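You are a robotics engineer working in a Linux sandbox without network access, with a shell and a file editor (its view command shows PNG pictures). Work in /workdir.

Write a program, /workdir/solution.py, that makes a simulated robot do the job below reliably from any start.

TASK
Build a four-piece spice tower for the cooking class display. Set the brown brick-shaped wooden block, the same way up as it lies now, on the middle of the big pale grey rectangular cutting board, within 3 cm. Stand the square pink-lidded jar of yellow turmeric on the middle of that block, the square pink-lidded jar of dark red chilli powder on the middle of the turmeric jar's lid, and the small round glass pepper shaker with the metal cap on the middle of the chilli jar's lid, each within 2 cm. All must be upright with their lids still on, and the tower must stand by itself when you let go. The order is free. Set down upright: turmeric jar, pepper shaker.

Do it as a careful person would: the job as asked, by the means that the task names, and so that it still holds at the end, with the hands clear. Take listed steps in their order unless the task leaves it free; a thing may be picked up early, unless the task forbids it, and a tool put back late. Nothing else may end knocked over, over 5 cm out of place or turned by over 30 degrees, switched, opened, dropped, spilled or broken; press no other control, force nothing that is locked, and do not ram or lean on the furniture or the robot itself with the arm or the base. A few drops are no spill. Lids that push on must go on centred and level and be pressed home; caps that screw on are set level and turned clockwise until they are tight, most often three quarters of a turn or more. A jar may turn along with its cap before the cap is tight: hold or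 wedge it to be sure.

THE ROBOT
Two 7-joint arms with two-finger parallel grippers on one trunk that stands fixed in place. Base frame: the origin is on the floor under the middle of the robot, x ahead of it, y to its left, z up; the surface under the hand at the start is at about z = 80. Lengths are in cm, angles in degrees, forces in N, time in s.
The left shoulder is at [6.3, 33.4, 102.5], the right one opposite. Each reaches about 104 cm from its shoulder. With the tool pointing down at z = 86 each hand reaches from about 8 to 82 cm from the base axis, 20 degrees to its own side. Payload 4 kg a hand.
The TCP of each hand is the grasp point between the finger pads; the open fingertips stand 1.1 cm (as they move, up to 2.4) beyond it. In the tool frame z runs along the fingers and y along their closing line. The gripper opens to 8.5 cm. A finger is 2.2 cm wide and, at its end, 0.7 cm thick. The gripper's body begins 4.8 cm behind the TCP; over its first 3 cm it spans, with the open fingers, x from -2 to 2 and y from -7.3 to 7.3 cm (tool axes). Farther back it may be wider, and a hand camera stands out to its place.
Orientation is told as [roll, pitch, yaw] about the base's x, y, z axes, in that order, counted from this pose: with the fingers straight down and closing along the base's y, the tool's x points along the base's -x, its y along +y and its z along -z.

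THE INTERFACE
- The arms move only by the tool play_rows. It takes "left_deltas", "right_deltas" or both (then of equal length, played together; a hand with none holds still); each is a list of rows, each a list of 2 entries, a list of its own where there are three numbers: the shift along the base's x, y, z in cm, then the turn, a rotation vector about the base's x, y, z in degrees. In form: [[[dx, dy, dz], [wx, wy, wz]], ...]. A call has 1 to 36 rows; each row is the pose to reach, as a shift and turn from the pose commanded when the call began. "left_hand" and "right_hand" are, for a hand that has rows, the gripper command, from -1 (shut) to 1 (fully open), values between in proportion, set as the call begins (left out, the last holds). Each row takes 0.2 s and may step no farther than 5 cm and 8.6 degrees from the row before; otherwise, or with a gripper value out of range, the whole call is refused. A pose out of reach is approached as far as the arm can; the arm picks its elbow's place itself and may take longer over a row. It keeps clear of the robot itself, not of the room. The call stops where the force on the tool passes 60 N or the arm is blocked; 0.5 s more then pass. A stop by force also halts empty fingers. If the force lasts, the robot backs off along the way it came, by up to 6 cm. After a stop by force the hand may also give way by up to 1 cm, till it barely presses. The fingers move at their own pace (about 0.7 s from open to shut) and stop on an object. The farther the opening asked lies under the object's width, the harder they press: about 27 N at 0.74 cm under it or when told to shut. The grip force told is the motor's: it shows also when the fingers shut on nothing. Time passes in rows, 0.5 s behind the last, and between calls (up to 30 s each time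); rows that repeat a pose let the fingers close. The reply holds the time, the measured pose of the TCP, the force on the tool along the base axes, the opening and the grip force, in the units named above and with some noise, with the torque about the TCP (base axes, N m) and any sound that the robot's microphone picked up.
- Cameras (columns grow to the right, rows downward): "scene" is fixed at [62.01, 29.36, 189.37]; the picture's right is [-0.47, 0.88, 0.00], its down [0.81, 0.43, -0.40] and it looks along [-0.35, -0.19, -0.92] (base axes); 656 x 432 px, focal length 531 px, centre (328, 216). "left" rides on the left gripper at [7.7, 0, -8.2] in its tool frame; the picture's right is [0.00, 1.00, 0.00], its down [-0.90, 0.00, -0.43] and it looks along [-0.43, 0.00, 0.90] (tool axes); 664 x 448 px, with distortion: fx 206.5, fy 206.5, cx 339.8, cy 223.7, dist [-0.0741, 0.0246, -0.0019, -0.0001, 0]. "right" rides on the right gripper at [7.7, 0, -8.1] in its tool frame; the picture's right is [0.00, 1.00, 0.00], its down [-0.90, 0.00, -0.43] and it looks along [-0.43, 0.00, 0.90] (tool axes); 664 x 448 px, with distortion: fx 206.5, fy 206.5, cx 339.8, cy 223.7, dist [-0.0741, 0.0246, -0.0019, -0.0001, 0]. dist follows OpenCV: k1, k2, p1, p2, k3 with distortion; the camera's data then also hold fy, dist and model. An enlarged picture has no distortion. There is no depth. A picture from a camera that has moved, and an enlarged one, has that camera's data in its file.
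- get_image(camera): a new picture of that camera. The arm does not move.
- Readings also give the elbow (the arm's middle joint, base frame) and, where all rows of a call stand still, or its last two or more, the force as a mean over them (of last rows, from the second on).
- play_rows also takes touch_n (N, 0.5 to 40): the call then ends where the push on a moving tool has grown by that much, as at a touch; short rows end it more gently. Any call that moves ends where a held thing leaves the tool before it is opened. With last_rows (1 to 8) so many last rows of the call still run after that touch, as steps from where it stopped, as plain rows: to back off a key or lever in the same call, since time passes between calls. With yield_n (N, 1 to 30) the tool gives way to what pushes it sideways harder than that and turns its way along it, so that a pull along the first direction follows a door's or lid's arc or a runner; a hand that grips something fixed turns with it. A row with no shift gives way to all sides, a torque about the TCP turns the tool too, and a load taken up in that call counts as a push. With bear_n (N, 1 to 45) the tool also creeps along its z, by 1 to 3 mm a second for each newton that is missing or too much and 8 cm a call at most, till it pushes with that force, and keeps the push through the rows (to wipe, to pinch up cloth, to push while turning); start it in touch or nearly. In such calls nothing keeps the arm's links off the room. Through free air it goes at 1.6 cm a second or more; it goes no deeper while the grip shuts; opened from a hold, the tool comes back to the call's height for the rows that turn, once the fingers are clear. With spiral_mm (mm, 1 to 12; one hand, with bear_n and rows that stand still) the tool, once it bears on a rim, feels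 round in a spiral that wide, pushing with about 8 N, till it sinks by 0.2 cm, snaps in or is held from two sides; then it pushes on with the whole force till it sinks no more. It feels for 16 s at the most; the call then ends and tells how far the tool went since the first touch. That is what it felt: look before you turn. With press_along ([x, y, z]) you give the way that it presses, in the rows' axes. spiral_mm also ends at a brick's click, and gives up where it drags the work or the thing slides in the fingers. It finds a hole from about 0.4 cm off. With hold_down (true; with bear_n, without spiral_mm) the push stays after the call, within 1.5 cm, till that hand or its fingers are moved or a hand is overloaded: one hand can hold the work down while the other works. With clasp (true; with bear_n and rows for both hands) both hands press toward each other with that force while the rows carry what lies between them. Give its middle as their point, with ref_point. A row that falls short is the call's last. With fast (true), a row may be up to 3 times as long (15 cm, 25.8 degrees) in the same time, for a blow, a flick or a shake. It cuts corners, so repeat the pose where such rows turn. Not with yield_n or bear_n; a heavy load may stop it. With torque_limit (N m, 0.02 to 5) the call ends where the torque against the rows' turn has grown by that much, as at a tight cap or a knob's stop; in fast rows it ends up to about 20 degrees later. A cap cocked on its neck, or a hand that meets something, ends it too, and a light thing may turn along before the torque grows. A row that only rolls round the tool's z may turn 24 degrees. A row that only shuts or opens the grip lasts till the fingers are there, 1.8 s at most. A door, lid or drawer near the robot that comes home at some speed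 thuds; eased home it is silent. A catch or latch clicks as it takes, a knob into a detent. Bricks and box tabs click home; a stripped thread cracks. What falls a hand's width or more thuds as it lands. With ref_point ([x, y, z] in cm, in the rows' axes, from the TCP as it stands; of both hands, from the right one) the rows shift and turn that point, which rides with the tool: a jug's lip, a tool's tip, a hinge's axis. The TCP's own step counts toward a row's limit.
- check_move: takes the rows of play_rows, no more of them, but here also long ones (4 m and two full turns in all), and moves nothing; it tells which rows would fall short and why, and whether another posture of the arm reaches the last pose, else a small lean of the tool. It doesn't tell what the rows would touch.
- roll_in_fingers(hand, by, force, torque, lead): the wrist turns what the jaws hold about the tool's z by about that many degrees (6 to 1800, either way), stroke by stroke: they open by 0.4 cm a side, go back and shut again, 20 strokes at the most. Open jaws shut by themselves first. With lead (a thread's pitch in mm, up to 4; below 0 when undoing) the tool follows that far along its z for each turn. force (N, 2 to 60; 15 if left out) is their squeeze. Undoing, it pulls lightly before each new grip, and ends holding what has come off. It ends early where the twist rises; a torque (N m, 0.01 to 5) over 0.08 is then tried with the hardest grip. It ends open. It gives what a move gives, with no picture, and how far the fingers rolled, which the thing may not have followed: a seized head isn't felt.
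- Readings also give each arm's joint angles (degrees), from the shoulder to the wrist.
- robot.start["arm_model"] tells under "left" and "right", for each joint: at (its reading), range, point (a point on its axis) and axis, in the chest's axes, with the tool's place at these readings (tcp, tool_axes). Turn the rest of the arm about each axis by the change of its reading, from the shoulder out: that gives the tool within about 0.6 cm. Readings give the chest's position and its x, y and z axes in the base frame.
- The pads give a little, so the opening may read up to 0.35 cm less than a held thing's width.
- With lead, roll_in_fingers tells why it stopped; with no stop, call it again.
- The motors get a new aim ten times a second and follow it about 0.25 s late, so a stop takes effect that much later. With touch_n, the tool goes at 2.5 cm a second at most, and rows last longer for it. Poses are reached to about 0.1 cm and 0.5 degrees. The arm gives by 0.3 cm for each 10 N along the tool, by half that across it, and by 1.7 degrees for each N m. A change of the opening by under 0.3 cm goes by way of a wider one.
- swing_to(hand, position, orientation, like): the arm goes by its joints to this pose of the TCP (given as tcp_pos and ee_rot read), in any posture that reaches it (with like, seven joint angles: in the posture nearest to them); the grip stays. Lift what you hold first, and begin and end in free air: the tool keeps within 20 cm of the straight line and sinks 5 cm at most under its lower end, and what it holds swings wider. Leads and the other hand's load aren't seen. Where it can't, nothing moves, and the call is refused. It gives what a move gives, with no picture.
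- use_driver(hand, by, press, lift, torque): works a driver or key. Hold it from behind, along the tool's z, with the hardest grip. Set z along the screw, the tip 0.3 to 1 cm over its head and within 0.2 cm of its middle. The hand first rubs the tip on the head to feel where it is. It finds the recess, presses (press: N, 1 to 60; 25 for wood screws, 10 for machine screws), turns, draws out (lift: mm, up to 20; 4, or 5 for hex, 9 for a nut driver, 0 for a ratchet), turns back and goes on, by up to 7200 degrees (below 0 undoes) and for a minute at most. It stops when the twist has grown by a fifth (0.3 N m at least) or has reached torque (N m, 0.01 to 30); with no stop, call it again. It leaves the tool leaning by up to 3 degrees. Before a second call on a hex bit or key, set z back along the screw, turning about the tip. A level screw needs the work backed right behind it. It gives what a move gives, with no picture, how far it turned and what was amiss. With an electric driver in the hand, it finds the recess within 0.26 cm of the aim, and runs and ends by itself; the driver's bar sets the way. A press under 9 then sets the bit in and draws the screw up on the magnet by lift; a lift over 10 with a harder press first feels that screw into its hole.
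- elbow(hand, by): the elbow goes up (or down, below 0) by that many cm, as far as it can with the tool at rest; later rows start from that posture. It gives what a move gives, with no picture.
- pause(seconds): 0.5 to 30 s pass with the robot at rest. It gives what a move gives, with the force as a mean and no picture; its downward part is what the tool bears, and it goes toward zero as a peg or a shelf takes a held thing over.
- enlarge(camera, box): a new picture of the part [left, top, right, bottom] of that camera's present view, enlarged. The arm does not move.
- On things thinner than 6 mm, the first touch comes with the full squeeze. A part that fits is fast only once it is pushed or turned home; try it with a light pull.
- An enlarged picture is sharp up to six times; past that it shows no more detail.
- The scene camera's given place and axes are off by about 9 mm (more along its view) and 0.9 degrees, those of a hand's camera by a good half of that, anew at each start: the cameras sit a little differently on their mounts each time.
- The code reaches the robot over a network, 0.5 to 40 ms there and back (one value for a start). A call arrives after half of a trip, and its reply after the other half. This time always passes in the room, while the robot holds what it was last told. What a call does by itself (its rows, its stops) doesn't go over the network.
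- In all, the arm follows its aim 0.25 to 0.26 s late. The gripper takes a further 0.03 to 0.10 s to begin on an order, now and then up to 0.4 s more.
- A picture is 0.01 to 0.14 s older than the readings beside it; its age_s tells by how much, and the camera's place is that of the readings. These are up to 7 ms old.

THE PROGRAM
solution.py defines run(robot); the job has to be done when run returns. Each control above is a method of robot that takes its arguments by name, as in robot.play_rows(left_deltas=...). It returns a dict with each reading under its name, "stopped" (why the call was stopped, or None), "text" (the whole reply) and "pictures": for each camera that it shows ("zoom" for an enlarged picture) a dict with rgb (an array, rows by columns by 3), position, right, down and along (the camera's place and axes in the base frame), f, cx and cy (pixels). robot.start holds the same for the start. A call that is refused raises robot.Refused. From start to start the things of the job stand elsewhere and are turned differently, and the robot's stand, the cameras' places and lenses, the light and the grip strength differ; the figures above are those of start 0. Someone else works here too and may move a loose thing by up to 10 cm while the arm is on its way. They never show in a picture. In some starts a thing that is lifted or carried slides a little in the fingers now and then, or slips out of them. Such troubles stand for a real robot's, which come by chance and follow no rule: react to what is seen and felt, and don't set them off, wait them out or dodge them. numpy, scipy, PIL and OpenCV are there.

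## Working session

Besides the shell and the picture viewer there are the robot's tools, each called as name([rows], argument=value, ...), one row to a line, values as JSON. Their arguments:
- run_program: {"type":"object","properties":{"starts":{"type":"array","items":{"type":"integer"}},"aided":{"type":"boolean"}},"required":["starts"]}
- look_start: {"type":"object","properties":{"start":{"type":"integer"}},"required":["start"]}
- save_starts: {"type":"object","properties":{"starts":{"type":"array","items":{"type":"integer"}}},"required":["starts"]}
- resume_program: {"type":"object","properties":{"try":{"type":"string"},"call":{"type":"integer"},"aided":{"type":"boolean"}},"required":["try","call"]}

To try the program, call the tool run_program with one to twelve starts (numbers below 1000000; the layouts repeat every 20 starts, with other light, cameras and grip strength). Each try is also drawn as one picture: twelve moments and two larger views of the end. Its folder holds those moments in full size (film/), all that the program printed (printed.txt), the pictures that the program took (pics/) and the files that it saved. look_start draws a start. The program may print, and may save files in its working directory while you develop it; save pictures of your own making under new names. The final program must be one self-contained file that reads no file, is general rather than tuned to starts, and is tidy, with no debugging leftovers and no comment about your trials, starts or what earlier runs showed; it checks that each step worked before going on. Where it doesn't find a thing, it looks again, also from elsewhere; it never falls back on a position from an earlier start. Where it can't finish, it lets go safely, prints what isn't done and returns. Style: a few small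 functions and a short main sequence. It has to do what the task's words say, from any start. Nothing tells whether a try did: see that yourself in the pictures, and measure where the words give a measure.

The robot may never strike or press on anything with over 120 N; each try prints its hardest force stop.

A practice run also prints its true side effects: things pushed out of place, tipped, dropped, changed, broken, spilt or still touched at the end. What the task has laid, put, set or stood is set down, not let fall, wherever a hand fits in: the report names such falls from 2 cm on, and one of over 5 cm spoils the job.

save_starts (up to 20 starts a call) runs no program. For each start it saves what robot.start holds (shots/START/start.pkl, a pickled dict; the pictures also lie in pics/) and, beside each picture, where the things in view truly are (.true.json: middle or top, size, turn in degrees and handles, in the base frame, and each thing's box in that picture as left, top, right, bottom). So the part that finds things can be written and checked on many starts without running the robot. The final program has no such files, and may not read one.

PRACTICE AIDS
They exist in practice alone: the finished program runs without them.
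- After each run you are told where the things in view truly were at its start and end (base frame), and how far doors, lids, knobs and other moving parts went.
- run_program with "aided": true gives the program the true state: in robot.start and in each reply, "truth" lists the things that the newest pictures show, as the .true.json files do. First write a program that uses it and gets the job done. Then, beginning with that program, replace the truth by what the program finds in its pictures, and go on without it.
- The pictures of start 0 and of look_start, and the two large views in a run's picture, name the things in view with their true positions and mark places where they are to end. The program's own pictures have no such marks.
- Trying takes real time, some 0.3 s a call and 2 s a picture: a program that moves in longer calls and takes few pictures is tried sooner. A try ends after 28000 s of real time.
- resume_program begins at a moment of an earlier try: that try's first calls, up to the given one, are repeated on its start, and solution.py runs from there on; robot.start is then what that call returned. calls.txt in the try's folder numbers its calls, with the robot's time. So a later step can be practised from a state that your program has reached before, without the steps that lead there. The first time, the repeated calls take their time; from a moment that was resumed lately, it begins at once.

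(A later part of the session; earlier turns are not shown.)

run_program(starts=[3,345,361,332,317,313,326,321], aided=true)

```text
start 3: the program ran to its end; ended at 295 s after 152 calls; force stops 0; side effects: none; picture: runs/020_start3/film.png
truly, at the start (base frame, cm): wooden display block middle [28.2, -13.1, 84.0], turned 90.0 degrees; board top [38.9, 21.8, 81.1], turned -175.0 degrees; turmeric jar middle [40.0, -27.0, 84.1], turned 90.0 degrees; chilli powder jar middle [65.0, -11.5, 83.5], turned 110.0 degrees; turmeric jar lid middle [40.0, -27.0, 87.6], turned 90.0 degrees; pepper shaker middle [55.0, -31.0, 82.6], turned 90.0 degrees; chilli powder jar lid middle [65.0, -11.5, 86.4], turned 110.0 degrees; shaker lid middle [55.0, -31.0, 84.9], turned 90.0 degrees; plastic board middle [38.9, 21.8, 80.5], turned -175.0 degrees; bamboo tray stand middle [84.8, -4.4, 92.3], turned 130.0 degrees
truly, at the end (base frame, cm): wooden display block middle [39.6, 23.1, 85.1], turned 95.0 degrees; board top [38.9, 21.8, 81.1], turned -175.0 degrees; turmeric jar middle [39.7, 23.1, 93.2], turned 95.0 degrees; chilli powder jar middle [39.8, 23.1, 101.2], turned -175.0 degrees; turmeric jar lid middle [39.7, 23.1, 96.7], turned 95.0 degrees; pepper shaker middle [39.9, 23.3, 107.7], turned 124.0 degrees; chilli powder jar lid middle [39.8, 23.1, 104.1], turned -175.0 degrees; shaker lid middle [39.9, 23.3, 110.0], turned 124.0 degrees
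The tower stands.

start 345: the program ran to its end; ended at 333 s after 167 calls; force stops 0; side effects: none; picture: runs/020_start345/film.png
truly, at the start (base frame, cm): wooden display block middle [58.0, -3.0, 84.0], turned 90.0 degrees; board top [49.6, 33.7, 81.1], turned 150.0 degrees; turmeric jar middle [45.0, -22.0, 84.1], turned 90.0 degrees; chilli powder jar middle [70.0, -6.5, 83.5], turned 110.0 degrees; turmeric jar lid middle [45.0, -22.0, 87.6], turned 90.0 degrees; pepper shaker middle [60.0, -26.0, 82.6], turned 90.0 degrees; chilli powder jar lid middle [70.0, -6.5, 86.4], turned 110.0 degrees; plastic board middle [49.6, 33.7, 80.5], turned 150.0 degrees; shaker lid middle [60.0, -26.0, 84.9], turned 90.0 degrees
truly, at the end (base frame, cm): wooden display block middle [49.2, 34.2, 85.1], turned 150.0 degrees; board top [49.6, 33.7, 81.1], turned 150.0 degrees; turmeric jar middle [49.1, 34.1, 93.2], turned 60.0 degrees; chilli powder jar middle [49.3, 34.2, 101.2], turned 151.0 degrees; turmeric jar lid middle [49.1, 34.1, 96.7], turned 60.0 degrees; pepper shaker middle [49.2, 34.1, 107.7], turned 91.0 degrees; chilli powder jar lid middle [49.3, 34.2, 104.1], turned 151.0 degrees; shaker lid middle [49.2, 34.1, 110.0], turned 91.0 degrees; plastic board middle [49.6, 33.7, 80.5], turned 150.0 degrees
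The tower stands.

start 361: the program ran to its end; ended at 504 s after 243 calls; force stops 0; side effects: none; picture: runs/020_start361/film.png
truly, at the start (base frame, cm): wooden display block middle [24.8, -21.2, 84.0], turned 90.0 degrees; board top [38.5, 28.2, 81.1], turned -115.0 degrees; turmeric jar middle [35.0, -22.0, 84.1], turned 90.0 degrees; chilli powder jar middle [60.0, -6.5, 83.5], turned 110.0 degrees; turmeric jar lid middle [35.0, -22.0, 87.6], turned 90.0 degrees; pepper shaker middle [50.0, -26.0, 82.6], turned 90.0 degrees; chilli powder jar lid middle [60.0, -6.5, 86.4], turned 110.0 degrees; shaker lid middle [50.0, -26.0, 84.9], turned 90.0 degrees; bamboo tray stand middle [79.8, 0.6, 92.3], turned 130.0 degrees; plastic board middle [38.5, 28.2, 80.5], turned -115.0 degrees
truly, at the end (base frame, cm): wooden display block middle [38.2, 28.5, 85.1], turned 155.0 degrees; board top [38.5, 28.2, 81.1], turned -115.0 degrees; turmeric jar middle [38.0, 28.6, 93.2], turned 66.0 degrees; chilli powder jar middle [38.2, 28.2, 101.2], turned 156.0 degrees; turmeric jar lid middle [38.0, 28.6, 96.7], turned 66.0 degrees; pepper shaker middle [38.1, 28.4, 107.7], turned 85.0 degrees; chilli powder jar lid middle [38.2, 28.2, 104.1], turned 156.0 degrees; shaker lid middle [38.1, 28.4, 110.0], turned 85.0 degrees
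Setback: the turmeric jar has slid in the fingers.
Setback: the left hand was held up or lost its load.
Setback: the left hand was held up or lost its load.
The tower stands.

start 332: the program ran to its end; ended at 272 s after 138 calls; force stops 0; side effects: none; picture: runs/020_start332/film.png
truly, at the start (base frame, cm): wooden display block middle [26.6, 4.6, 84.0], turned 90.0 degrees; board top [39.7, 35.4, 81.1], turned -118.0 degrees; turmeric jar middle [35.0, -17.0, 84.1], turned 90.0 degrees; chilli powder jar middle [60.0, -1.5, 83.5], turned 110.0 degrees; turmeric jar lid middle [35.0, -17.0, 87.6], turned 90.0 degrees; pepper shaker middle [50.0, -21.0, 82.6], turned 90.0 degrees; chilli powder jar lid middle [60.0, -1.5, 86.4], turned 110.0 degrees; shaker lid middle [50.0, -21.0, 84.9], turned 90.0 degrees; plastic board middle [39.7, 35.4, 80.5], turned -118.0 degrees
truly, at the end (base frame, cm): wooden display block middle [40.4, 34.8, 85.1], turned 152.0 degrees; board top [39.7, 35.4, 81.1], turned -118.0 degrees; turmeric jar middle [40.4, 34.7, 93.2], turned 152.0 degrees; chilli powder jar middle [40.5, 34.7, 101.2], turned 153.0 degrees; turmeric jar lid middle [40.4, 34.7, 96.7], turned 152.0 degrees; pepper shaker middle [40.5, 34.8, 107.7], turned 94.0 degrees; chilli powder jar lid middle [40.5, 34.7, 104.1], turned 153.0 degrees; shaker lid middle [40.5, 34.8, 110.0], turned 94.0 degrees; plastic board middle [39.7, 35.4, 80.5], turned -118.0 degrees
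The tower stands.

start 317: the program ran to its end; ended at 335 s after 182 calls; force stops 0; side effects: none; picture: runs/020_start317/film.png
truly, at the start (base frame, cm): wooden display block middle [41.5, -9.1, 84.0], turned 90.0 degrees; board top [45.4, 24.7, 81.1], turned 61.0 degrees; turmeric jar middle [40.0, -27.0, 84.1], turned 90.0 degrees; chilli powder jar middle [65.0, -11.5, 83.5], turned 110.0 degrees; turmeric jar lid middle [40.0, -27.0, 87.6], turned 90.0 degrees; pepper shaker middle [55.0, -31.0, 82.6], turned 90.0 degrees; chilli powder jar lid middle [65.0, -11.5, 86.4], turned 110.0 degrees; shaker lid middle [55.0, -31.0, 84.9], turned 90.0 degrees; plastic board middle [45.4, 24.7, 80.5], turned 61.0 degrees; bamboo tray stand middle [84.8, -4.4, 92.3], turned 130.0 degrees
truly, at the end (base frame, cm): wooden display block middle [45.7, 25.0, 85.1], turned 150.0 degrees; board top [45.4, 24.7, 81.1], turned 61.0 degrees; turmeric jar middle [45.6, 25.3, 93.2], turned 60.0 degrees; chilli powder jar middle [45.5, 25.4, 101.2], turned 149.0 degrees; turmeric jar lid middle [45.6, 25.3, 96.7], turned 60.0 degrees; pepper shaker middle [45.7, 25.4, 107.7], turned 109.0 degrees; chilli powder jar lid middle [45.5, 25.4, 104.1], turned 149.0 degrees; shaker lid middle [45.7, 25.4, 110.0], turned 109.0 degrees
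Setback: the left hand was held up or lost its load.
The tower stands.

start 313: the program ran to its end; ended at 365 s after 184 calls; force stops 0; side effects: none; picture: runs/020_start313/film.png
truly, at the start (base frame, cm): wooden display block middle [34.0, 6.4, 84.0], turned 90.0 degrees; board top [44.7, 39.9, 81.1], turned 88.0 degrees; turmeric jar middle [40.0, -22.0, 84.1], turned 90.0 degrees; chilli powder jar middle [65.0, -6.5, 83.5], turned 110.0 degrees; turmeric jar lid middle [40.0, -22.0, 87.6], turned 90.0 degrees; pepper shaker middle [55.0, -26.0, 82.6], turned 90.0 degrees; chilli powder jar lid middle [65.0, -6.5, 86.4], turned 110.0 degrees; shaker lid middle [55.0, -26.0, 84.9], turned 90.0 degrees; plastic board middle [44.7, 39.9, 80.5], turned 88.0 degrees
truly, at the end (base frame, cm): wooden display block middle [45.1, 40.0, 85.1], turned 177.0 degrees; board top [44.7, 39.9, 81.1], turned 88.0 degrees; turmeric jar middle [44.9, 39.8, 93.2], turned 87.0 degrees; chilli powder jar middle [44.9, 39.5, 101.2], turned 178.0 degrees; turmeric jar lid middle [44.9, 39.8, 96.7], turned 87.0 degrees; pepper shaker middle [44.5, 39.6, 107.7], turned 126.0 degrees; chilli powder jar lid middle [44.9, 39.5, 104.1], turned 178.0 degrees; shaker lid middle [44.5, 39.6, 110.0], turned 126.0 degrees; plastic board middle [44.7, 39.9, 80.5], turned 88.0 degrees
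Setback: the left hand was held up or lost its load.
The tower stands.

start 326: the program ran to its end; ended at 320 s after 153 calls; force stops 0; side effects: none; picture: runs/020_start326/film.png
truly, at the start (base frame, cm): wooden display block middle [31.6, -19.2, 84.0], turned 90.0 degrees; board top [36.0, 37.1, 81.1], turned -82.0 degrees; turmeric jar middle [40.0, -17.0, 84.1], turned 90.0 degrees; chilli powder jar middle [65.0, -1.5, 83.5], turned 110.0 degrees; turmeric jar lid middle [40.0, -17.0, 87.6], turned 90.0 degrees; pepper shaker middle [55.0, -21.0, 82.6], turned 90.0 degrees; chilli powder jar lid middle [65.0, -1.5, 86.4], turned 110.0 degrees; shaker lid middle [55.0, -21.0, 84.9], turned 90.0 degrees; plastic board middle [36.0, 37.1, 80.5], turned -82.0 degrees
truly, at the end (base frame, cm): wooden display block middle [36.2, 38.3, 85.1], turned 98.0 degrees; board top [36.0, 37.1, 81.1], turned -82.0 degrees; turmeric jar middle [36.1, 38.2, 93.2], turned 98.0 degrees; chilli powder jar middle [36.2, 38.1, 101.2], turned -172.0 degrees; turmeric jar lid middle [36.1, 38.2, 96.7], turned 98.0 degrees; pepper shaker middle [36.2, 38.1, 107.7], turned 128.0 degrees; chilli powder jar lid middle [36.2, 38.1, 104.1], turned -172.0 degrees; shaker lid middle [36.2, 38.1, 110.0], turned 128.0 degrees; plastic board middle [36.0, 37.1, 80.5], turned -82.0 degrees
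The tower stands.

start 321: the program ran to its end; ended at 361 s after 179 calls; force stops 0; side effects: none; picture: runs/020_start321/film.png
truly, at the start (base frame, cm): wooden display block middle [24.8, -21.2, 84.0], turned 90.0 degrees; board top [38.5, 28.2, 81.1], turned -115.0 degrees; turmeric jar middle [35.0, -22.0, 84.1], turned 90.0 degrees; chilli powder jar middle [60.0, -6.5, 83.5], turned 110.0 degrees; turmeric jar lid middle [35.0, -22.0, 87.6], turned 90.0 degrees; pepper shaker middle [50.0, -26.0, 82.6], turned 90.0 degrees; chilli powder jar lid middle [60.0, -6.5, 86.4], turned 110.0 degrees; shaker lid middle [50.0, -26.0, 84.9], turned 90.0 degrees; bamboo tray stand middle [79.8, 0.6, 92.3], turned 130.0 degrees; plastic board middle [38.5, 28.2, 80.5], turned -115.0 degrees
truly, at the end (base frame, cm): wooden display block middle [38.9, 28.4, 85.1], turned 155.0 degrees; board top [38.5, 28.2, 81.1], turned -115.0 degrees; turmeric jar middle [38.9, 28.5, 93.2], turned 65.0 degrees; chilli powder jar middle [38.8, 28.5, 101.2], turned 155.0 degrees; turmeric jar lid middle [38.9, 28.5, 96.7], turned 65.0 degrees; pepper shaker middle [38.9, 28.4, 107.7], turned 95.0 degrees; chilli powder jar lid middle [38.8, 28.5, 104.1], turned 155.0 degrees; shaker lid middle [38.9, 28.4, 110.0], turned 95.0 degrees
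Setback: the left hand was held up or lost its load.
The tower stands.
```

```bash
cd /workdir && cp main.py solution.py && python - <<'E'
import ast,re
src=open('solution.py').read(); tree=ast.parse(src)
defined=set()
for n in ast.walk(tree):
    if isinstance(n,(ast.FunctionDef,ast.ClassDef)): defined.add(n.name)
for n in tree.body:
    if isinstance(n,ast.Assign):
        for t in ast.walk(n):
            if isinstance(t,ast.Name) and isinstance(t.ctx,ast.Store): defined.add(t.id)
    if isinstance(n,(ast.Import,ast.ImportFrom)):
        for a in n.names: defined.add(a.asname or a.name)
print('used once only:',[d for d in defined if len(re.findall(r'\b'+d+r'\b',src))<2])
print('longest functions:',sorted([(n.end_lineno-n.lineno+1,n.name) for n in ast.walk(tree) if isinstance(n,ast.FunctionDef)])[-5:])
print([w for w in ('open(','truth','pickle','sleep','import os') if w in src])
E
tail -25 solution.py; md5sum solution.py
```

```text
used once only: ['run']
longest functions: [(16, 'run'), (16, 'sightings'), (20, 'route'), (21, 'pick'), (21, 'stack')]
[]
        for arm in self.arms:
            if not arm.unfolded:
                arm.unfold()
        self.survey()
        for _ in range(16):
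            if self.layout.to_do():
                self.advance(self.layout.to_do()[0])


def run(robot):
    job = Job(robot)
    for _ in range(ATTEMPTS):
        try:
            job.build()
            break
        except (Setback, robot.Refused) as reason:
            print(f"Setback: {reason}.")
            for arm in job.arms:
                job.let_go(arm)
    else:
        job.survey()
    for arm in job.arms:
        job.park(arm)
    missing = job.layout.to_do()
    print("Not in the tower: " + ", ".join(thing.name for thing in missing) if missing else "The tower stands.")
a6b1c06780b0cb4d9e4c3e8f6918cd65  solution.py
```

run_program(starts=[1000,1001,1002,1003,1004,1005,1006,1007,1008,1009])

```text
start 1000: the program ran to its end; ended at 355 s after 179 calls; force stops 0; side effects: none; picture: runs/021_start1000/film.png
truly, at the start (base frame, cm): wooden display block middle [35.4, -6.8, 84.0], turned 90.0 degrees; board top [39.9, 41.9, 81.1], turned 98.0 degrees; turmeric jar middle [35.0, -22.0, 84.1], turned 90.0 degrees; chilli powder jar middle [60.0, -6.5, 83.5], turned 110.0 degrees; turmeric jar lid middle [35.0, -22.0, 87.6], turned 90.0 degrees; pepper shaker middle [50.0, -26.0, 82.6], turned 90.0 degrees; chilli powder jar lid middle [60.0, -6.5, 86.4], turned 110.0 degrees; shaker lid middle [50.0, -26.0, 84.9], turned 90.0 degrees; bamboo tray stand middle [79.8, 0.6, 92.3], turned 130.0 degrees; plastic board middle [39.9, 41.9, 80.5], turned 98.0 degrees
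truly, at the end (base frame, cm): wooden display block middle [40.0, 42.3, 85.1], turned 98.0 degrees; board top [39.9, 41.9, 81.1], turned 98.0 degrees; turmeric jar middle [39.9, 42.1, 93.2], turned 97.0 degrees; chilli powder jar middle [40.0, 42.1, 101.2], turned -171.0 degrees; turmeric jar lid middle [39.9, 42.1, 96.7], turned 97.0 degrees; pepper shaker middle [39.7, 41.9, 107.7], turned 130.0 degrees; chilli powder jar lid middle [40.0, 42.1, 104.1], turned -171.0 degrees; shaker lid middle [39.7, 41.9, 110.0], turned 130.0 degrees; plastic board middle [39.9, 41.9, 80.5], turned 98.0 degrees
Setback: the left hand was held up or lost its load.
The tower stands.

start 1001: the program ran to its end; ended at 311 s after 152 calls; force stops 0; side effects: none; picture: runs/021_start1001/film.png
truly, at the start (base frame, cm): wooden display block middle [24.8, -21.2, 84.0], turned 90.0 degrees; board top [38.5, 28.2, 81.1], turned -115.0 degrees; turmeric jar middle [35.0, -22.0, 84.1], turned 90.0 degrees; chilli powder jar middle [60.0, -6.5, 83.5], turned 110.0 degrees; turmeric jar lid middle [35.0, -22.0, 87.6], turned 90.0 degrees; pepper shaker middle [50.0, -26.0, 82.6], turned 90.0 degrees; chilli powder jar lid middle [60.0, -6.5, 86.4], turned 110.0 degrees; shaker lid middle [50.0, -26.0, 84.9], turned 90.0 degrees; bamboo tray stand middle [79.8, 0.6, 92.3], turned 130.0 degrees; plastic board middle [38.5, 28.2, 80.5], turned -115.0 degrees
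truly, at the end (base frame, cm): wooden display block middle [38.6, 28.1, 85.1], turned 155.0 degrees; board top [38.5, 28.2, 81.1], turned -115.0 degrees; turmeric jar middle [38.4, 27.9, 93.2], turned 64.0 degrees; chilli powder jar middle [38.3, 27.8, 101.2], turned 156.0 degrees; turmeric jar lid middle [38.4, 27.9, 96.7], turned 64.0 degrees; pepper shaker middle [38.5, 27.6, 107.7], turned 97.0 degrees; chilli powder jar lid middle [38.3, 27.8, 104.1], turned 156.0 degrees; shaker lid middle [38.5, 27.6, 110.0], turned 97.0 degrees
The tower stands.

start 1002: the program ran to its end; ended at 320 s after 153 calls; force stops 0; side effects: none; picture: runs/021_start1002/film.png
truly, at the start (base frame, cm): wooden display block middle [27.1, -6.7, 84.0], turned 90.0 degrees; board top [37.7, 40.8, 81.1], turned 98.0 degrees; turmeric jar middle [40.0, -27.0, 84.1], turned 90.0 degrees; chilli powder jar middle [65.0, -11.5, 83.5], turned 110.0 degrees; turmeric jar lid middle [40.0, -27.0, 87.6], turned 90.0 degrees; pepper shaker middle [55.0, -31.0, 82.6], turned 90.0 degrees; chilli powder jar lid middle [65.0, -11.5, 86.4], turned 110.0 degrees; shaker lid middle [55.0, -31.0, 84.9], turned 90.0 degrees
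truly, at the end (base frame, cm): wooden display block middle [38.0, 40.9, 85.1], turned 98.0 degrees; board top [37.7, 40.8, 81.1], turned 98.0 degrees; turmeric jar middle [38.0, 40.9, 93.2], turned 97.0 degrees; chilli powder jar middle [37.9, 40.8, 101.2], turned -172.0 degrees; turmeric jar lid middle [38.0, 40.9, 96.7], turned 97.0 degrees; pepper shaker middle [37.8, 40.6, 107.7], turned 127.0 degrees; chilli powder jar lid middle [37.9, 40.8, 104.1], turned -172.0 degrees; shaker lid middle [37.8, 40.6, 110.0], turned 127.0 degrees; plastic board middle [37.7, 40.8, 80.5], turned 98.0 degrees
The tower stands.

start 1003: the program ran to its end; ended at 285 s after 151 calls; force stops 0; side effects: none; picture: runs/021_start1003/film.png
truly, at the start (base frame, cm): wooden display block middle [28.2, -13.1, 84.0], turned 90.0 degrees; board top [38.9, 21.8, 81.1], turned -175.0 degrees; turmeric jar middle [40.0, -27.0, 84.1], turned 90.0 degrees; chilli powder jar middle [65.0, -11.5, 83.5], turned 110.0 degrees; turmeric jar lid middle [40.0, -27.0, 87.6], turned 90.0 degrees; pepper shaker middle [55.0, -31.0, 82.6], turned 90.0 degrees; chilli powder jar lid middle [65.0, -11.5, 86.4], turned 110.0 degrees; plastic board middle [38.9, 21.8, 80.5], turned -175.0 degrees; bamboo tray stand middle [84.8, -4.4, 92.3], turned 130.0 degrees; shaker lid middle [55.0, -31.0, 84.9], turned 90.0 degrees
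truly, at the end (base frame, cm): wooden display block middle [39.2, 21.6, 85.1], turned 95.0 degrees; board top [38.9, 21.8, 81.1], turned -175.0 degrees; turmeric jar middle [39.3, 21.5, 93.2], turned 94.0 degrees; chilli powder jar middle [39.2, 21.6, 101.2], turned -175.0 degrees; turmeric jar lid middle [39.3, 21.5, 96.7], turned 94.0 degrees; pepper shaker middle [39.1, 21.5, 107.7], turned 125.0 degrees; chilli powder jar lid middle [39.2, 21.6, 104.1], turned -175.0 degrees; shaker lid middle [39.1, 21.5, 110.0], turned 125.0 degrees
The tower stands.

start 1004: the program ran to its end; ended at 365 s after 166 calls; force stops 0; side effects: none; picture: runs/021_start1004/film.png
truly, at the start (base frame, cm): wooden display block middle [49.2, -15.2, 84.0], turned 90.0 degrees; board top [33.4, 52.8, 81.1], turned 112.0 degrees; turmeric jar middle [35.0, -22.0, 84.1], turned 90.0 degrees; chilli powder jar middle [60.0, -6.5, 83.5], turned 110.0 degrees; turmeric jar lid middle [35.0, -22.0, 87.6], turned 90.0 degrees; pepper shaker middle [50.0, -26.0, 82.6], turned 90.0 degrees; chilli powder jar lid middle [60.0, -6.5, 86.4], turned 110.0 degrees; shaker lid middle [50.0, -26.0, 84.9], turned 90.0 degrees; bamboo tray stand middle [79.8, 0.6, 92.3], turned 130.0 degrees
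truly, at the end (base frame, cm): wooden display block middle [33.1, 52.6, 85.1], turned 112.0 degrees; board top [33.4, 52.8, 81.1], turned 112.0 degrees; turmeric jar middle [32.8, 52.4, 93.2], turned 112.0 degrees; chilli powder jar middle [32.7, 52.4, 101.2], turned -157.0 degrees; turmeric jar lid middle [32.8, 52.4, 96.7], turned 112.0 degrees; pepper shaker middle [32.6, 52.0, 107.7], turned 144.0 degrees; chilli powder jar lid middle [32.7, 52.4, 104.1], turned -157.0 degrees; shaker lid middle [32.6, 52.0, 110.0], turned 144.0 degrees; plastic board middle [33.4, 52.8, 80.5], turned 112.0 degrees
The tower stands.

start 1005: the program ran to its end; ended at 335 s after 168 calls; force stops 0; side effects: none; picture: runs/021_start1005/film.png
truly, at the start (base frame, cm): wooden display block middle [58.0, -3.0, 84.0], turned 90.0 degrees; board top [49.6, 33.7, 81.1], turned 150.0 degrees; turmeric jar middle [45.0, -22.0, 84.1], turned 90.0 degrees; chilli powder jar middle [70.0, -6.5, 83.5], turned 110.0 degrees; turmeric jar lid middle [45.0, -22.0, 87.6], turned 90.0 degrees; pepper shaker middle [60.0, -26.0, 82.6], turned 90.0 degrees; chilli powder jar lid middle [70.0, -6.5, 86.4], turned 110.0 degrees; shaker lid middle [60.0, -26.0, 84.9], turned 90.0 degrees; plastic board middle [49.6, 33.7, 80.5], turned 150.0 degrees
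truly, at the end (base frame, cm): wooden display block middle [50.4, 34.1, 85.1], turned 150.0 degrees; board top [49.6, 33.7, 81.1], turned 150.0 degrees; turmeric jar middle [50.7, 33.8, 93.2], turned 60.0 degrees; chilli powder jar middle [51.2, 33.7, 101.2], turned 150.0 degrees; pepper shaker middle [51.3, 33.9, 107.7], turned 90.0 degrees; chilli powder jar lid middle [51.2, 33.7, 104.1], turned 150.0 degrees; shaker lid middle [51.3, 33.9, 110.0], turned 90.0 degrees; plastic board middle [49.6, 33.7, 80.5], turned 150.0 degrees
The tower stands.

start 1006: the program ran to its end; ended at 319 s after 153 calls; force stops 0; side effects: none; picture: runs/021_start1006/film.png
truly, at the start (base frame, cm): wooden display block middle [31.6, -19.2, 84.0], turned 90.0 degrees; board top [36.0, 37.1, 81.1], turned -82.0 degrees; turmeric jar middle [40.0, -17.0, 84.1], turned 90.0 degrees; chilli powder jar middle [65.0, -1.5, 83.5], turned 110.0 degrees; turmeric jar lid middle [40.0, -17.0, 87.6], turned 90.0 degrees; pepper shaker middle [55.0, -21.0, 82.6], turned 90.0 degrees; chilli powder jar lid middle [65.0, -1.5, 86.4], turned 110.0 degrees; shaker lid middle [55.0, -21.0, 84.9], turned 90.0 degrees; plastic board middle [36.0, 37.1, 80.5], turned -82.0 degrees
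truly, at the end (base frame, cm): wooden display block middle [36.6, 38.4, 85.1], turned 98.0 degrees; board top [36.0, 37.1, 81.1], turned -82.0 degrees; turmeric jar middle [36.6, 38.4, 93.2], turned 99.0 degrees; chilli powder jar middle [36.5, 38.3, 101.2], turned -170.0 degrees; turmeric jar lid middle [36.6, 38.4, 96.7], turned 99.0 degrees; pepper shaker middle [36.6, 38.3, 107.7], turned 130.0 degrees; chilli powder jar lid middle [36.5, 38.3, 104.1], turned -170.0 degrees; shaker lid middle [36.6, 38.3, 110.0], turned 130.0 degrees; plastic board middle [36.0, 37.1, 80.5], turned -82.0 degrees
The tower stands.

start 1007: the program ran to its end; ended at 321 s after 152 calls; force stops 0; side effects: none; picture: runs/021_start1007/film.png
truly, at the start (base frame, cm): wooden display block middle [24.1, -7.0, 84.0], turned 90.0 degrees; board top [38.2, 46.1, 81.1], turned -81.0 degrees; turmeric jar middle [35.0, -22.0, 84.1], turned 90.0 degrees; chilli powder jar middle [60.0, -6.5, 83.5], turned 110.0 degrees; turmeric jar lid middle [35.0, -22.0, 87.6], turned 90.0 degrees; pepper shaker middle [50.0, -26.0, 82.6], turned 90.0 degrees; chilli powder jar lid middle [60.0, -6.5, 86.4], turned 110.0 degrees; shaker lid middle [50.0, -26.0, 84.9], turned 90.0 degrees; bamboo tray stand middle [79.8, 0.6, 92.3], turned 130.0 degrees
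truly, at the end (base frame, cm): wooden display block middle [38.7, 46.8, 85.1], turned 99.0 degrees; board top [38.2, 46.1, 81.1], turned -81.0 degrees; turmeric jar middle [38.9, 46.8, 93.2], turned 98.0 degrees; chilli powder jar middle [39.0, 47.0, 101.2], turned -173.0 degrees; turmeric jar lid middle [38.9, 46.8, 96.7], turned 98.0 degrees; pepper shaker middle [39.1, 47.0, 107.7], turned 126.0 degrees; chilli powder jar lid middle [39.0, 47.0, 104.1], turned -173.0 degrees; shaker lid middle [39.1, 47.0, 110.0], turned 126.0 degrees; plastic board middle [38.2, 46.1, 80.5], turned -81.0 degrees
The tower stands.

start 1008: the program ran to its end; ended at 280 s after 152 calls; force stops 0; side effects: none; picture: runs/021_start1008/film.png
truly, at the start (base frame, cm): wooden display block middle [50.2, -6.8, 84.0], turned 90.0 degrees; board top [49.7, 22.8, 81.1], turned 153.0 degrees; turmeric jar middle [45.0, -27.0, 84.1], turned 90.0 degrees; chilli powder jar middle [70.0, -11.5, 83.5], turned 110.0 degrees; turmeric jar lid middle [45.0, -27.0, 87.6], turned 90.0 degrees; pepper shaker middle [60.0, -31.0, 82.6], turned 90.0 degrees; chilli powder jar lid middle [70.0, -11.5, 86.4], turned 110.0 degrees; shaker lid middle [60.0, -31.0, 84.9], turned 90.0 degrees; plastic board middle [49.7, 22.8, 80.5], turned 153.0 degrees; bamboo tray stand middle [89.8, -4.4, 92.3], turned 130.0 degrees
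truly, at the end (base frame, cm): wooden display block middle [49.0, 22.5, 85.1], turned 153.0 degrees; board top [49.7, 22.8, 81.1], turned 153.0 degrees; turmeric jar middle [49.0, 22.4, 93.2], turned 64.0 degrees; chilli powder jar middle [49.1, 22.3, 101.2], turned 154.0 degrees; turmeric jar lid middle [49.0, 22.4, 96.7], turned 64.0 degrees; pepper shaker middle [49.0, 22.2, 107.7], turned 95.0 degrees; chilli powder jar lid middle [49.1, 22.3, 104.1], turned 154.0 degrees; shaker lid middle [49.0, 22.2, 110.0], turned 95.0 degrees
The tower stands.

start 1009: the program ran to its end; ended at 326 s after 153 calls; force stops 0; side effects: none; picture: runs/021_start1009/film.png
truly, at the start (base frame, cm): wooden display block middle [31.1, -21.2, 84.0], turned 90.0 degrees; board top [34.2, 37.4, 81.1], turned 93.0 degrees; turmeric jar middle [40.0, -22.0, 84.1], turned 90.0 degrees; chilli powder jar middle [65.0, -6.5, 83.5], turned 110.0 degrees; turmeric jar lid middle [40.0, -22.0, 87.6], turned 90.0 degrees; pepper shaker middle [55.0, -26.0, 82.6], turned 90.0 degrees; chilli powder jar lid middle [65.0, -6.5, 86.4], turned 110.0 degrees; shaker lid middle [55.0, -26.0, 84.9], turned 90.0 degrees
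truly, at the end (base frame, cm): wooden display block middle [34.9, 39.1, 85.1], turned 93.0 degrees; board top [34.2, 37.4, 81.1], turned 93.0 degrees; turmeric jar middle [35.0, 38.9, 93.2], turned 92.0 degrees; chilli powder jar middle [35.0, 38.7, 101.2], turned -179.0 degrees; turmeric jar lid middle [35.0, 38.9, 96.7], turned 92.0 degrees; pepper shaker middle [35.1, 38.6, 107.7], turned 123.0 degrees; chilli powder jar lid middle [35.0, 38.7, 104.1], turned -179.0 degrees; shaker lid middle [35.1, 38.6, 110.0], turned 123.0 degrees; plastic board middle [34.2, 37.4, 80.5], turned 93.0 degrees
The tower stands.
```

run_program(starts=[1010,1011,1012,1013,1014,1015,1016,1017,1018,1019])

```text
start 1010: the program ran to its end; ended at 348 s after 195 calls; force stops 0; side effects: none; picture: runs/022_start1010/film.png
truly, at the start (base frame, cm): wooden display block middle [51.3, 5.9, 84.0], turned 90.0 degrees; board top [44.2, 33.5, 81.1], turned 12.0 degrees; turmeric jar middle [40.0, -17.0, 84.1], turned 90.0 degrees; chilli powder jar middle [65.0, -1.5, 83.5], turned 110.0 degrees; turmeric jar lid middle [40.0, -17.0, 87.6], turned 90.0 degrees; pepper shaker middle [55.0, -21.0, 82.6], turned 90.0 degrees; chilli powder jar lid middle [65.0, -1.5, 86.4], turned 110.0 degrees; plastic board middle [44.2, 33.5, 80.5], turned 12.0 degrees; shaker lid middle [55.0, -21.0, 84.9], turned 90.0 degrees
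truly, at the end (base frame, cm): wooden display block middle [44.3, 33.3, 85.1], turned 101.0 degrees; board top [44.2, 33.5, 81.1], turned 12.0 degrees; turmeric jar middle [44.3, 33.1, 93.2], turned -169.0 degrees; chilli powder jar middle [44.3, 33.2, 101.2], turned -167.0 degrees; turmeric jar lid middle [44.3, 33.1, 96.7], turned -169.0 degrees; pepper shaker middle [44.5, 33.2, 107.7], turned -177.0 degrees; chilli powder jar lid middle [44.3, 33.2, 104.1], turned -167.0 degrees; shaker lid middle [44.5, 33.2, 110.0], turned -177.0 degrees; plastic board middle [44.2, 33.5, 80.5], turned 12.0 degrees
Setback: the left hand was held up or lost its load.
Setback: the left hand was held up or lost its load.
The tower stands.

start 1011: the program ran to its end; ended at 302 s after 152 calls; force stops 0; side effects: none; picture: runs/022_start1011/film.png
truly, at the start (base frame, cm): wooden display block middle [29.1, -16.5, 84.0], turned 90.0 degrees; board top [43.2, 27.4, 81.1], turned -28.0 degrees; turmeric jar middle [40.0, -22.0, 84.1], turned 90.0 degrees; chilli powder jar middle [65.0, -6.5, 83.5], turned 110.0 degrees; turmeric jar lid middle [40.0, -22.0, 87.6], turned 90.0 degrees; pepper shaker middle [55.0, -26.0, 82.6], turned 90.0 degrees; chilli powder jar lid middle [65.0, -6.5, 86.4], turned 110.0 degrees; shaker lid middle [55.0, -26.0, 84.9], turned 90.0 degrees; plastic board middle [43.2, 27.4, 80.5], turned -28.0 degrees
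truly, at the end (base frame, cm): wooden display block middle [44.0, 27.6, 85.1], turned 151.0 degrees; board top [43.2, 27.4, 81.1], turned -28.0 degrees; turmeric jar middle [44.0, 27.8, 93.2], turned 61.0 degrees; chilli powder jar middle [44.1, 27.8, 101.2], turned 151.0 degrees; turmeric jar lid middle [44.0, 27.8, 96.7], turned 61.0 degrees; pepper shaker middle [44.1, 27.8, 107.7], turned 91.0 degrees; chilli powder jar lid middle [44.1, 27.8, 104.1], turned 151.0 degrees; shaker lid middle [44.1, 27.8, 110.0], turned 91.0 degrees
The tower stands.

start 1012: the program ran to its end; ended at 274 s after 138 calls; force stops 0; side effects: none; picture: runs/022_start1012/film.png
truly, at the start (base frame, cm): wooden display block middle [26.6, 4.6, 84.0], turned 90.0 degrees; board top [39.7, 35.4, 81.1], turned -118.0 degrees; turmeric jar middle [35.0, -17.0, 84.1], turned 90.0 degrees; chilli powder jar middle [60.0, -1.5, 83.5], turned 110.0 degrees; turmeric jar lid middle [35.0, -17.0, 87.6], turned 90.0 degrees; pepper shaker middle [50.0, -21.0, 82.6], turned 90.0 degrees; chilli powder jar lid middle [60.0, -1.5, 86.4], turned 110.0 degrees; shaker lid middle [50.0, -21.0, 84.9], turned 90.0 degrees; plastic board middle [39.7, 35.4, 80.5], turned -118.0 degrees; bamboo tray stand middle [79.8, 5.6, 92.3], turned 130.0 degrees
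truly, at the end (base frame, cm): wooden display block middle [39.3, 35.4, 85.1], turned 151.0 degrees; board top [39.7, 35.4, 81.1], turned -118.0 degrees; turmeric jar middle [39.5, 35.3, 93.2], turned 151.0 degrees; chilli powder jar middle [39.5, 35.2, 101.2], turned 151.0 degrees; turmeric jar lid middle [39.5, 35.3, 96.7], turned 151.0 degrees; pepper shaker middle [39.7, 34.9, 107.7], turned 91.0 degrees; chilli powder jar lid middle [39.5, 35.2, 104.1], turned 151.0 degrees; shaker lid middle [39.7, 34.9, 110.0], turned 91.0 degrees; plastic board middle [39.7, 35.4, 80.5], turned -118.0 degrees
The tower stands.

start 1013: the program ran to its end; ended at 306 s after 152 calls; force stops 0; side effects: none; picture: runs/022_start1013/film.png
truly, at the start (base frame, cm): wooden display block middle [34.0, 6.4, 84.0], turned 90.0 degrees; board top [44.7, 39.9, 81.1], turned 88.0 degrees; turmeric jar middle [40.0, -22.0, 84.1], turned 90.0 degrees; chilli powder jar middle [65.0, -6.5, 83.5], turned 110.0 degrees; turmeric jar lid middle [40.0, -22.0, 87.6], turned 90.0 degrees; pepper shaker middle [55.0, -26.0, 82.6], turned 90.0 degrees; chilli powder jar lid middle [65.0, -6.5, 86.4], turned 110.0 degrees; shaker lid middle [55.0, -26.0, 84.9], turned 90.0 degrees; plastic board middle [44.7, 39.9, 80.5], turned 88.0 degrees
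truly, at the end (base frame, cm): wooden display block middle [44.7, 40.2, 85.1], turned 178.0 degrees; board top [44.7, 39.9, 81.1], turned 88.0 degrees; turmeric jar middle [44.7, 40.1, 93.2], turned 88.0 degrees; chilli powder jar middle [44.8, 40.2, 101.2], turned 180.0 degrees; pepper shaker middle [44.9, 40.3, 107.7], turned 119.0 degrees; chilli powder jar lid middle [44.8, 40.2, 104.1], turned 180.0 degrees; shaker lid middle [44.9, 40.3, 110.0], turned 119.0 degrees; plastic board middle [44.7, 39.9, 80.5], turned 88.0 degrees
The tower stands.

start 1014: the program ran to its end; ended at 344 s after 180 calls; force stops 0; side effects: none; picture: runs/022_start1014/film.png
truly, at the start (base frame, cm): wooden display block middle [48.3, -6.6, 84.0], turned 90.0 degrees; board top [47.7, 34.1, 81.1], turned 95.0 degrees; turmeric jar middle [40.0, -22.0, 84.1], turned 90.0 degrees; chilli powder jar middle [65.0, -6.5, 83.5], turned 110.0 degrees; turmeric jar lid middle [40.0, -22.0, 87.6], turned 90.0 degrees; pepper shaker middle [55.0, -26.0, 82.6], turned 90.0 degrees; chilli powder jar lid middle [65.0, -6.5, 86.4], turned 110.0 degrees; shaker lid middle [55.0, -26.0, 84.9], turned 90.0 degrees
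truly, at the end (base frame, cm): wooden display block middle [48.5, 35.3, 85.1], turned 95.0 degrees; board top [47.7, 34.1, 81.1], turned 95.0 degrees; turmeric jar middle [48.5, 35.4, 93.2], turned 95.0 degrees; chilli powder jar middle [48.2, 35.1, 101.2], turned -175.0 degrees; pepper shaker middle [48.3, 34.9, 107.7], turned 125.0 degrees; chilli powder jar lid middle [48.2, 35.1, 104.1], turned -175.0 degrees; shaker lid middle [48.3, 34.9, 110.0], turned 125.0 degrees; plastic board middle [47.7, 34.1, 80.5], turned 95.0 degrees
Setback: the right hand was held up or lost its load.
The tower stands.

start 1015: the program ran to its end; ended at 313 s after 152 calls; force stops 0; side effects: none; picture: runs/022_start1015/film.png
truly, at the start (base frame, cm): wooden display block middle [28.8, -9.3, 84.0], turned 90.0 degrees; board top [55.8, 35.4, 81.1], turned 15.0 degrees; turmeric jar middle [40.0, -22.0, 84.1], turned 90.0 degrees; chilli powder jar middle [65.0, -6.5, 83.5], turned 110.0 degrees; turmeric jar lid middle [40.0, -22.0, 87.6], turned 90.0 degrees; pepper shaker middle [55.0, -26.0, 82.6], turned 90.0 degrees; chilli powder jar lid middle [65.0, -6.5, 86.4], turned 110.0 degrees; shaker lid middle [55.0, -26.0, 84.9], turned 90.0 degrees
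truly, at the end (base frame, cm): wooden display block middle [56.2, 35.3, 85.1], turned 104.0 degrees; board top [55.8, 35.4, 81.1], turned 15.0 degrees; turmeric jar middle [56.0, 35.2, 93.2], turned 103.0 degrees; chilli powder jar middle [56.3, 35.1, 101.2], turned -166.0 degrees; turmeric jar lid middle [56.0, 35.2, 96.7], turned 103.0 degrees; pepper shaker middle [56.3, 35.3, 107.7], turned 44.0 degrees; chilli powder jar lid middle [56.3, 35.1, 104.1], turned -166.0 degrees; shaker lid middle [56.3, 35.3, 110.0], turned 44.0 degrees
The tower stands.

start 1016: the program ran to its end; ended at 299 s after 153 calls; force stops 0; side effects: none; picture: runs/022_start1016/film.png
truly, at the start (base frame, cm): wooden display block middle [26.6, -13.8, 84.0], turned 90.0 degrees; board top [47.9, 29.7, 81.1], turned 84.0 degrees; turmeric jar middle [40.0, -22.0, 84.1], turned 90.0 degrees; chilli powder jar middle [65.0, -6.5, 83.5], turned 110.0 degrees; turmeric jar lid middle [40.0, -22.0, 87.6], turned 90.0 degrees; pepper shaker middle [55.0, -26.0, 82.6], turned 90.0 degrees; chilli powder jar lid middle [65.0, -6.5, 86.4], turned 110.0 degrees; shaker lid middle [55.0, -26.0, 84.9], turned 90.0 degrees; plastic board middle [47.9, 29.7, 80.5], turned 84.0 degrees; bamboo tray stand middle [84.8, 0.6, 92.3], turned 130.0 degrees
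truly, at the end (base frame, cm): wooden display block middle [48.4, 30.0, 85.1], turned 174.0 degrees; board top [47.9, 29.7, 81.1], turned 84.0 degrees; turmeric jar middle [48.3, 30.0, 93.2], turned 84.0 degrees; chilli powder jar middle [48.4, 30.0, 101.2], turned 175.0 degrees; pepper shaker middle [48.3, 29.9, 107.7], turned 115.0 degrees; chilli powder jar lid middle [48.4, 30.0, 104.1], turned 175.0 degrees; shaker lid middle [48.3, 29.9, 110.0], turned 115.0 degrees
The tower stands.

start 1017: the program ran to its end; ended at 592 s after 327 calls; force stops 0; side effects: none; picture: runs/022_start1017/film.png
truly, at the start (base frame, cm): wooden display block middle [41.5, -9.1, 84.0], turned 90.0 degrees; board top [45.4, 24.7, 81.1], turned 61.0 degrees; turmeric jar middle [40.0, -27.0, 84.1], turned 90.0 degrees; chilli powder jar middle [65.0, -11.5, 83.5], turned 110.0 degrees; turmeric jar lid middle [40.0, -27.0, 87.6], turned 90.0 degrees; pepper shaker middle [55.0, -31.0, 82.6], turned 90.0 degrees; chilli powder jar lid middle [65.0, -11.5, 86.4], turned 110.0 degrees; shaker lid middle [55.0, -31.0, 84.9], turned 90.0 degrees; plastic board middle [45.4, 24.7, 80.5], turned 61.0 degrees
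truly, at the end (base frame, cm): wooden display block middle [45.9, 24.9, 85.1], turned 150.0 degrees; board top [45.4, 24.7, 81.1], turned 61.0 degrees; turmeric jar middle [45.8, 25.1, 93.2], turned 150.0 degrees; chilli powder jar middle [45.9, 25.1, 101.2], turned 151.0 degrees; turmeric jar lid middle [45.8, 25.1, 96.7], turned 150.0 degrees; pepper shaker middle [45.8, 24.9, 107.7], turned 121.0 degrees; chilli powder jar lid middle [45.9, 25.1, 104.1], turned 151.0 degrees; shaker lid middle [45.8, 24.9, 110.0], turned 121.0 degrees
Setback: the left hand was held up or lost its load.
Setback: the left hand was held up or lost its load.
Setback: the left hand was held up or lost its load.
Setback: the left hand was held up or lost its load.
Setback: the right hand was held up or lost its load.
Setback: the right hand was held up or lost its load.
The tower stands.

start 1018: the program ran to its end; ended at 300 s after 153 calls; force stops 0; side effects: none; picture: runs/022_start1018/film.png
truly, at the start (base frame, cm): wooden display block middle [47.8, -6.0, 84.0], turned 90.0 degrees; board top [49.9, 31.9, 81.1], turned 75.0 degrees; turmeric jar middle [40.0, -22.0, 84.1], turned 90.0 degrees; chilli powder jar middle [65.0, -6.5, 83.5], turned 110.0 degrees; turmeric jar lid middle [40.0, -22.0, 87.6], turned 90.0 degrees; pepper shaker middle [55.0, -26.0, 82.6], turned 90.0 degrees; chilli powder jar lid middle [65.0, -6.5, 86.4], turned 110.0 degrees; shaker lid middle [55.0, -26.0, 84.9], turned 90.0 degrees; plastic board middle [49.9, 31.9, 80.5], turned 75.0 degrees
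truly, at the end (base frame, cm): wooden display block middle [50.4, 31.3, 85.1], turned 165.0 degrees; board top [49.9, 31.9, 81.1], turned 75.0 degrees; turmeric jar middle [50.4, 31.3, 93.2], turned 74.0 degrees; chilli powder jar middle [50.5, 31.4, 101.2], turned 165.0 degrees; turmeric jar lid middle [50.4, 31.3, 96.7], turned 74.0 degrees; pepper shaker middle [49.8, 31.4, 107.7], turned 105.0 degrees; chilli powder jar lid middle [50.5, 31.4, 104.1], turned 165.0 degrees; shaker lid middle [49.8, 31.4, 110.0], turned 105.0 degrees
The tower stands.

start 1019: the program ran to its end; ended at 309 s after 152 calls; force stops 0; side effects: none; picture: runs/022_start1019/film.png
truly, at the start (base frame, cm): wooden display block middle [47.8, 5.9, 84.0], turned 90.0 degrees; board top [41.7, 46.1, 81.1], turned -106.0 degrees; turmeric jar middle [40.0, -22.0, 84.1], turned 90.0 degrees; chilli powder jar middle [65.0, -6.5, 83.5], turned 110.0 degrees; turmeric jar lid middle [40.0, -22.0, 87.6], turned 90.0 degrees; pepper shaker middle [55.0, -26.0, 82.6], turned 90.0 degrees; chilli powder jar lid middle [65.0, -6.5, 86.4], turned 110.0 degrees; shaker lid middle [55.0, -26.0, 84.9], turned 90.0 degrees; plastic board middle [41.7, 46.1, 80.5], turned -106.0 degrees
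truly, at the end (base frame, cm): wooden display block middle [41.6, 46.7, 85.1], turned 164.0 degrees; board top [41.7, 46.1, 81.1], turned -106.0 degrees; turmeric jar middle [41.8, 46.7, 93.2], turned 74.0 degrees; chilli powder jar middle [42.0, 46.9, 101.2], turned 165.0 degrees; turmeric jar lid middle [41.8, 46.7, 96.7], turned 74.0 degrees; pepper shaker middle [42.2, 47.1, 107.7], turned 105.0 degrees; chilli powder jar lid middle [42.0, 46.9, 104.1], turned 165.0 degrees; shaker lid middle [42.2, 47.1, 110.0], turned 105.0 degrees; plastic board middle [41.7, 46.1, 80.5], turned -106.0 degrees
The tower stands.
```

View /workdir/runs/021_start1009/film.png

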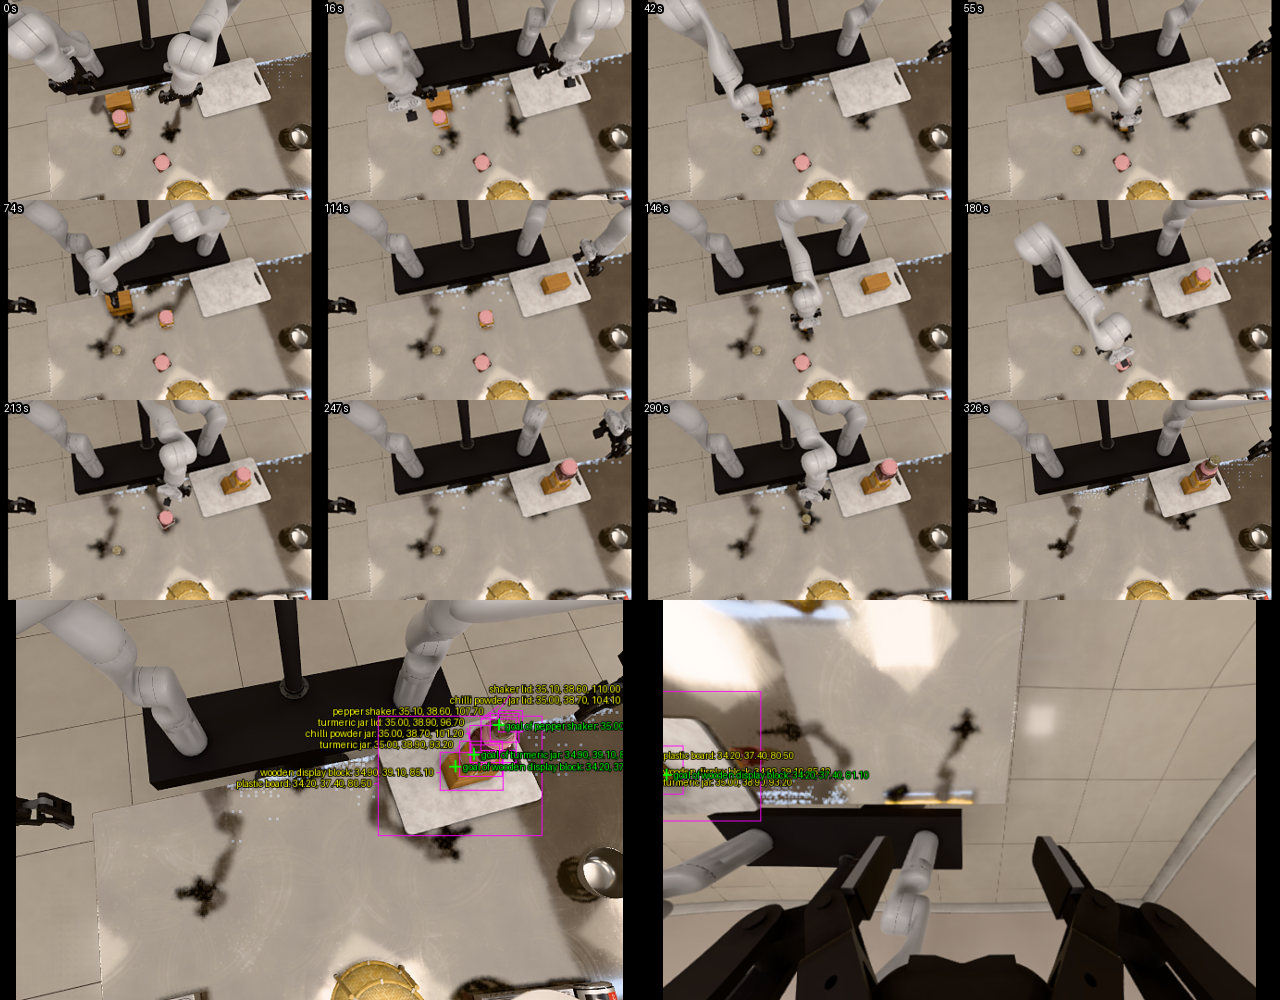

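```bash
cd /workdir && ls runs/022_start1017; head -5 runs/022_start1017/calls.txt | cut -c1-250; for s in 021_start1000 022_start1010 022_start1014 022_start1017; do echo == $s; grep -n -i -E "stopp|left the|thud|fell|slip" runs/$s/calls.txt | cut -c1-260 | head -30; done; md5sum solution.py
```

```text
calls.txt
film
film.png
pics
printed.txt
solution.py
1 0.8 s play_rows
2 4.1 s swing_to
3 4.8 s play_rows
4 10.7 s swing_to
5 13.7 s play_rows
== 021_start1000
== 022_start1010
== 022_start1014
== 022_start1017
a6b1c06780b0cb4d9e4c3e8f6918cd65  solution.py
```

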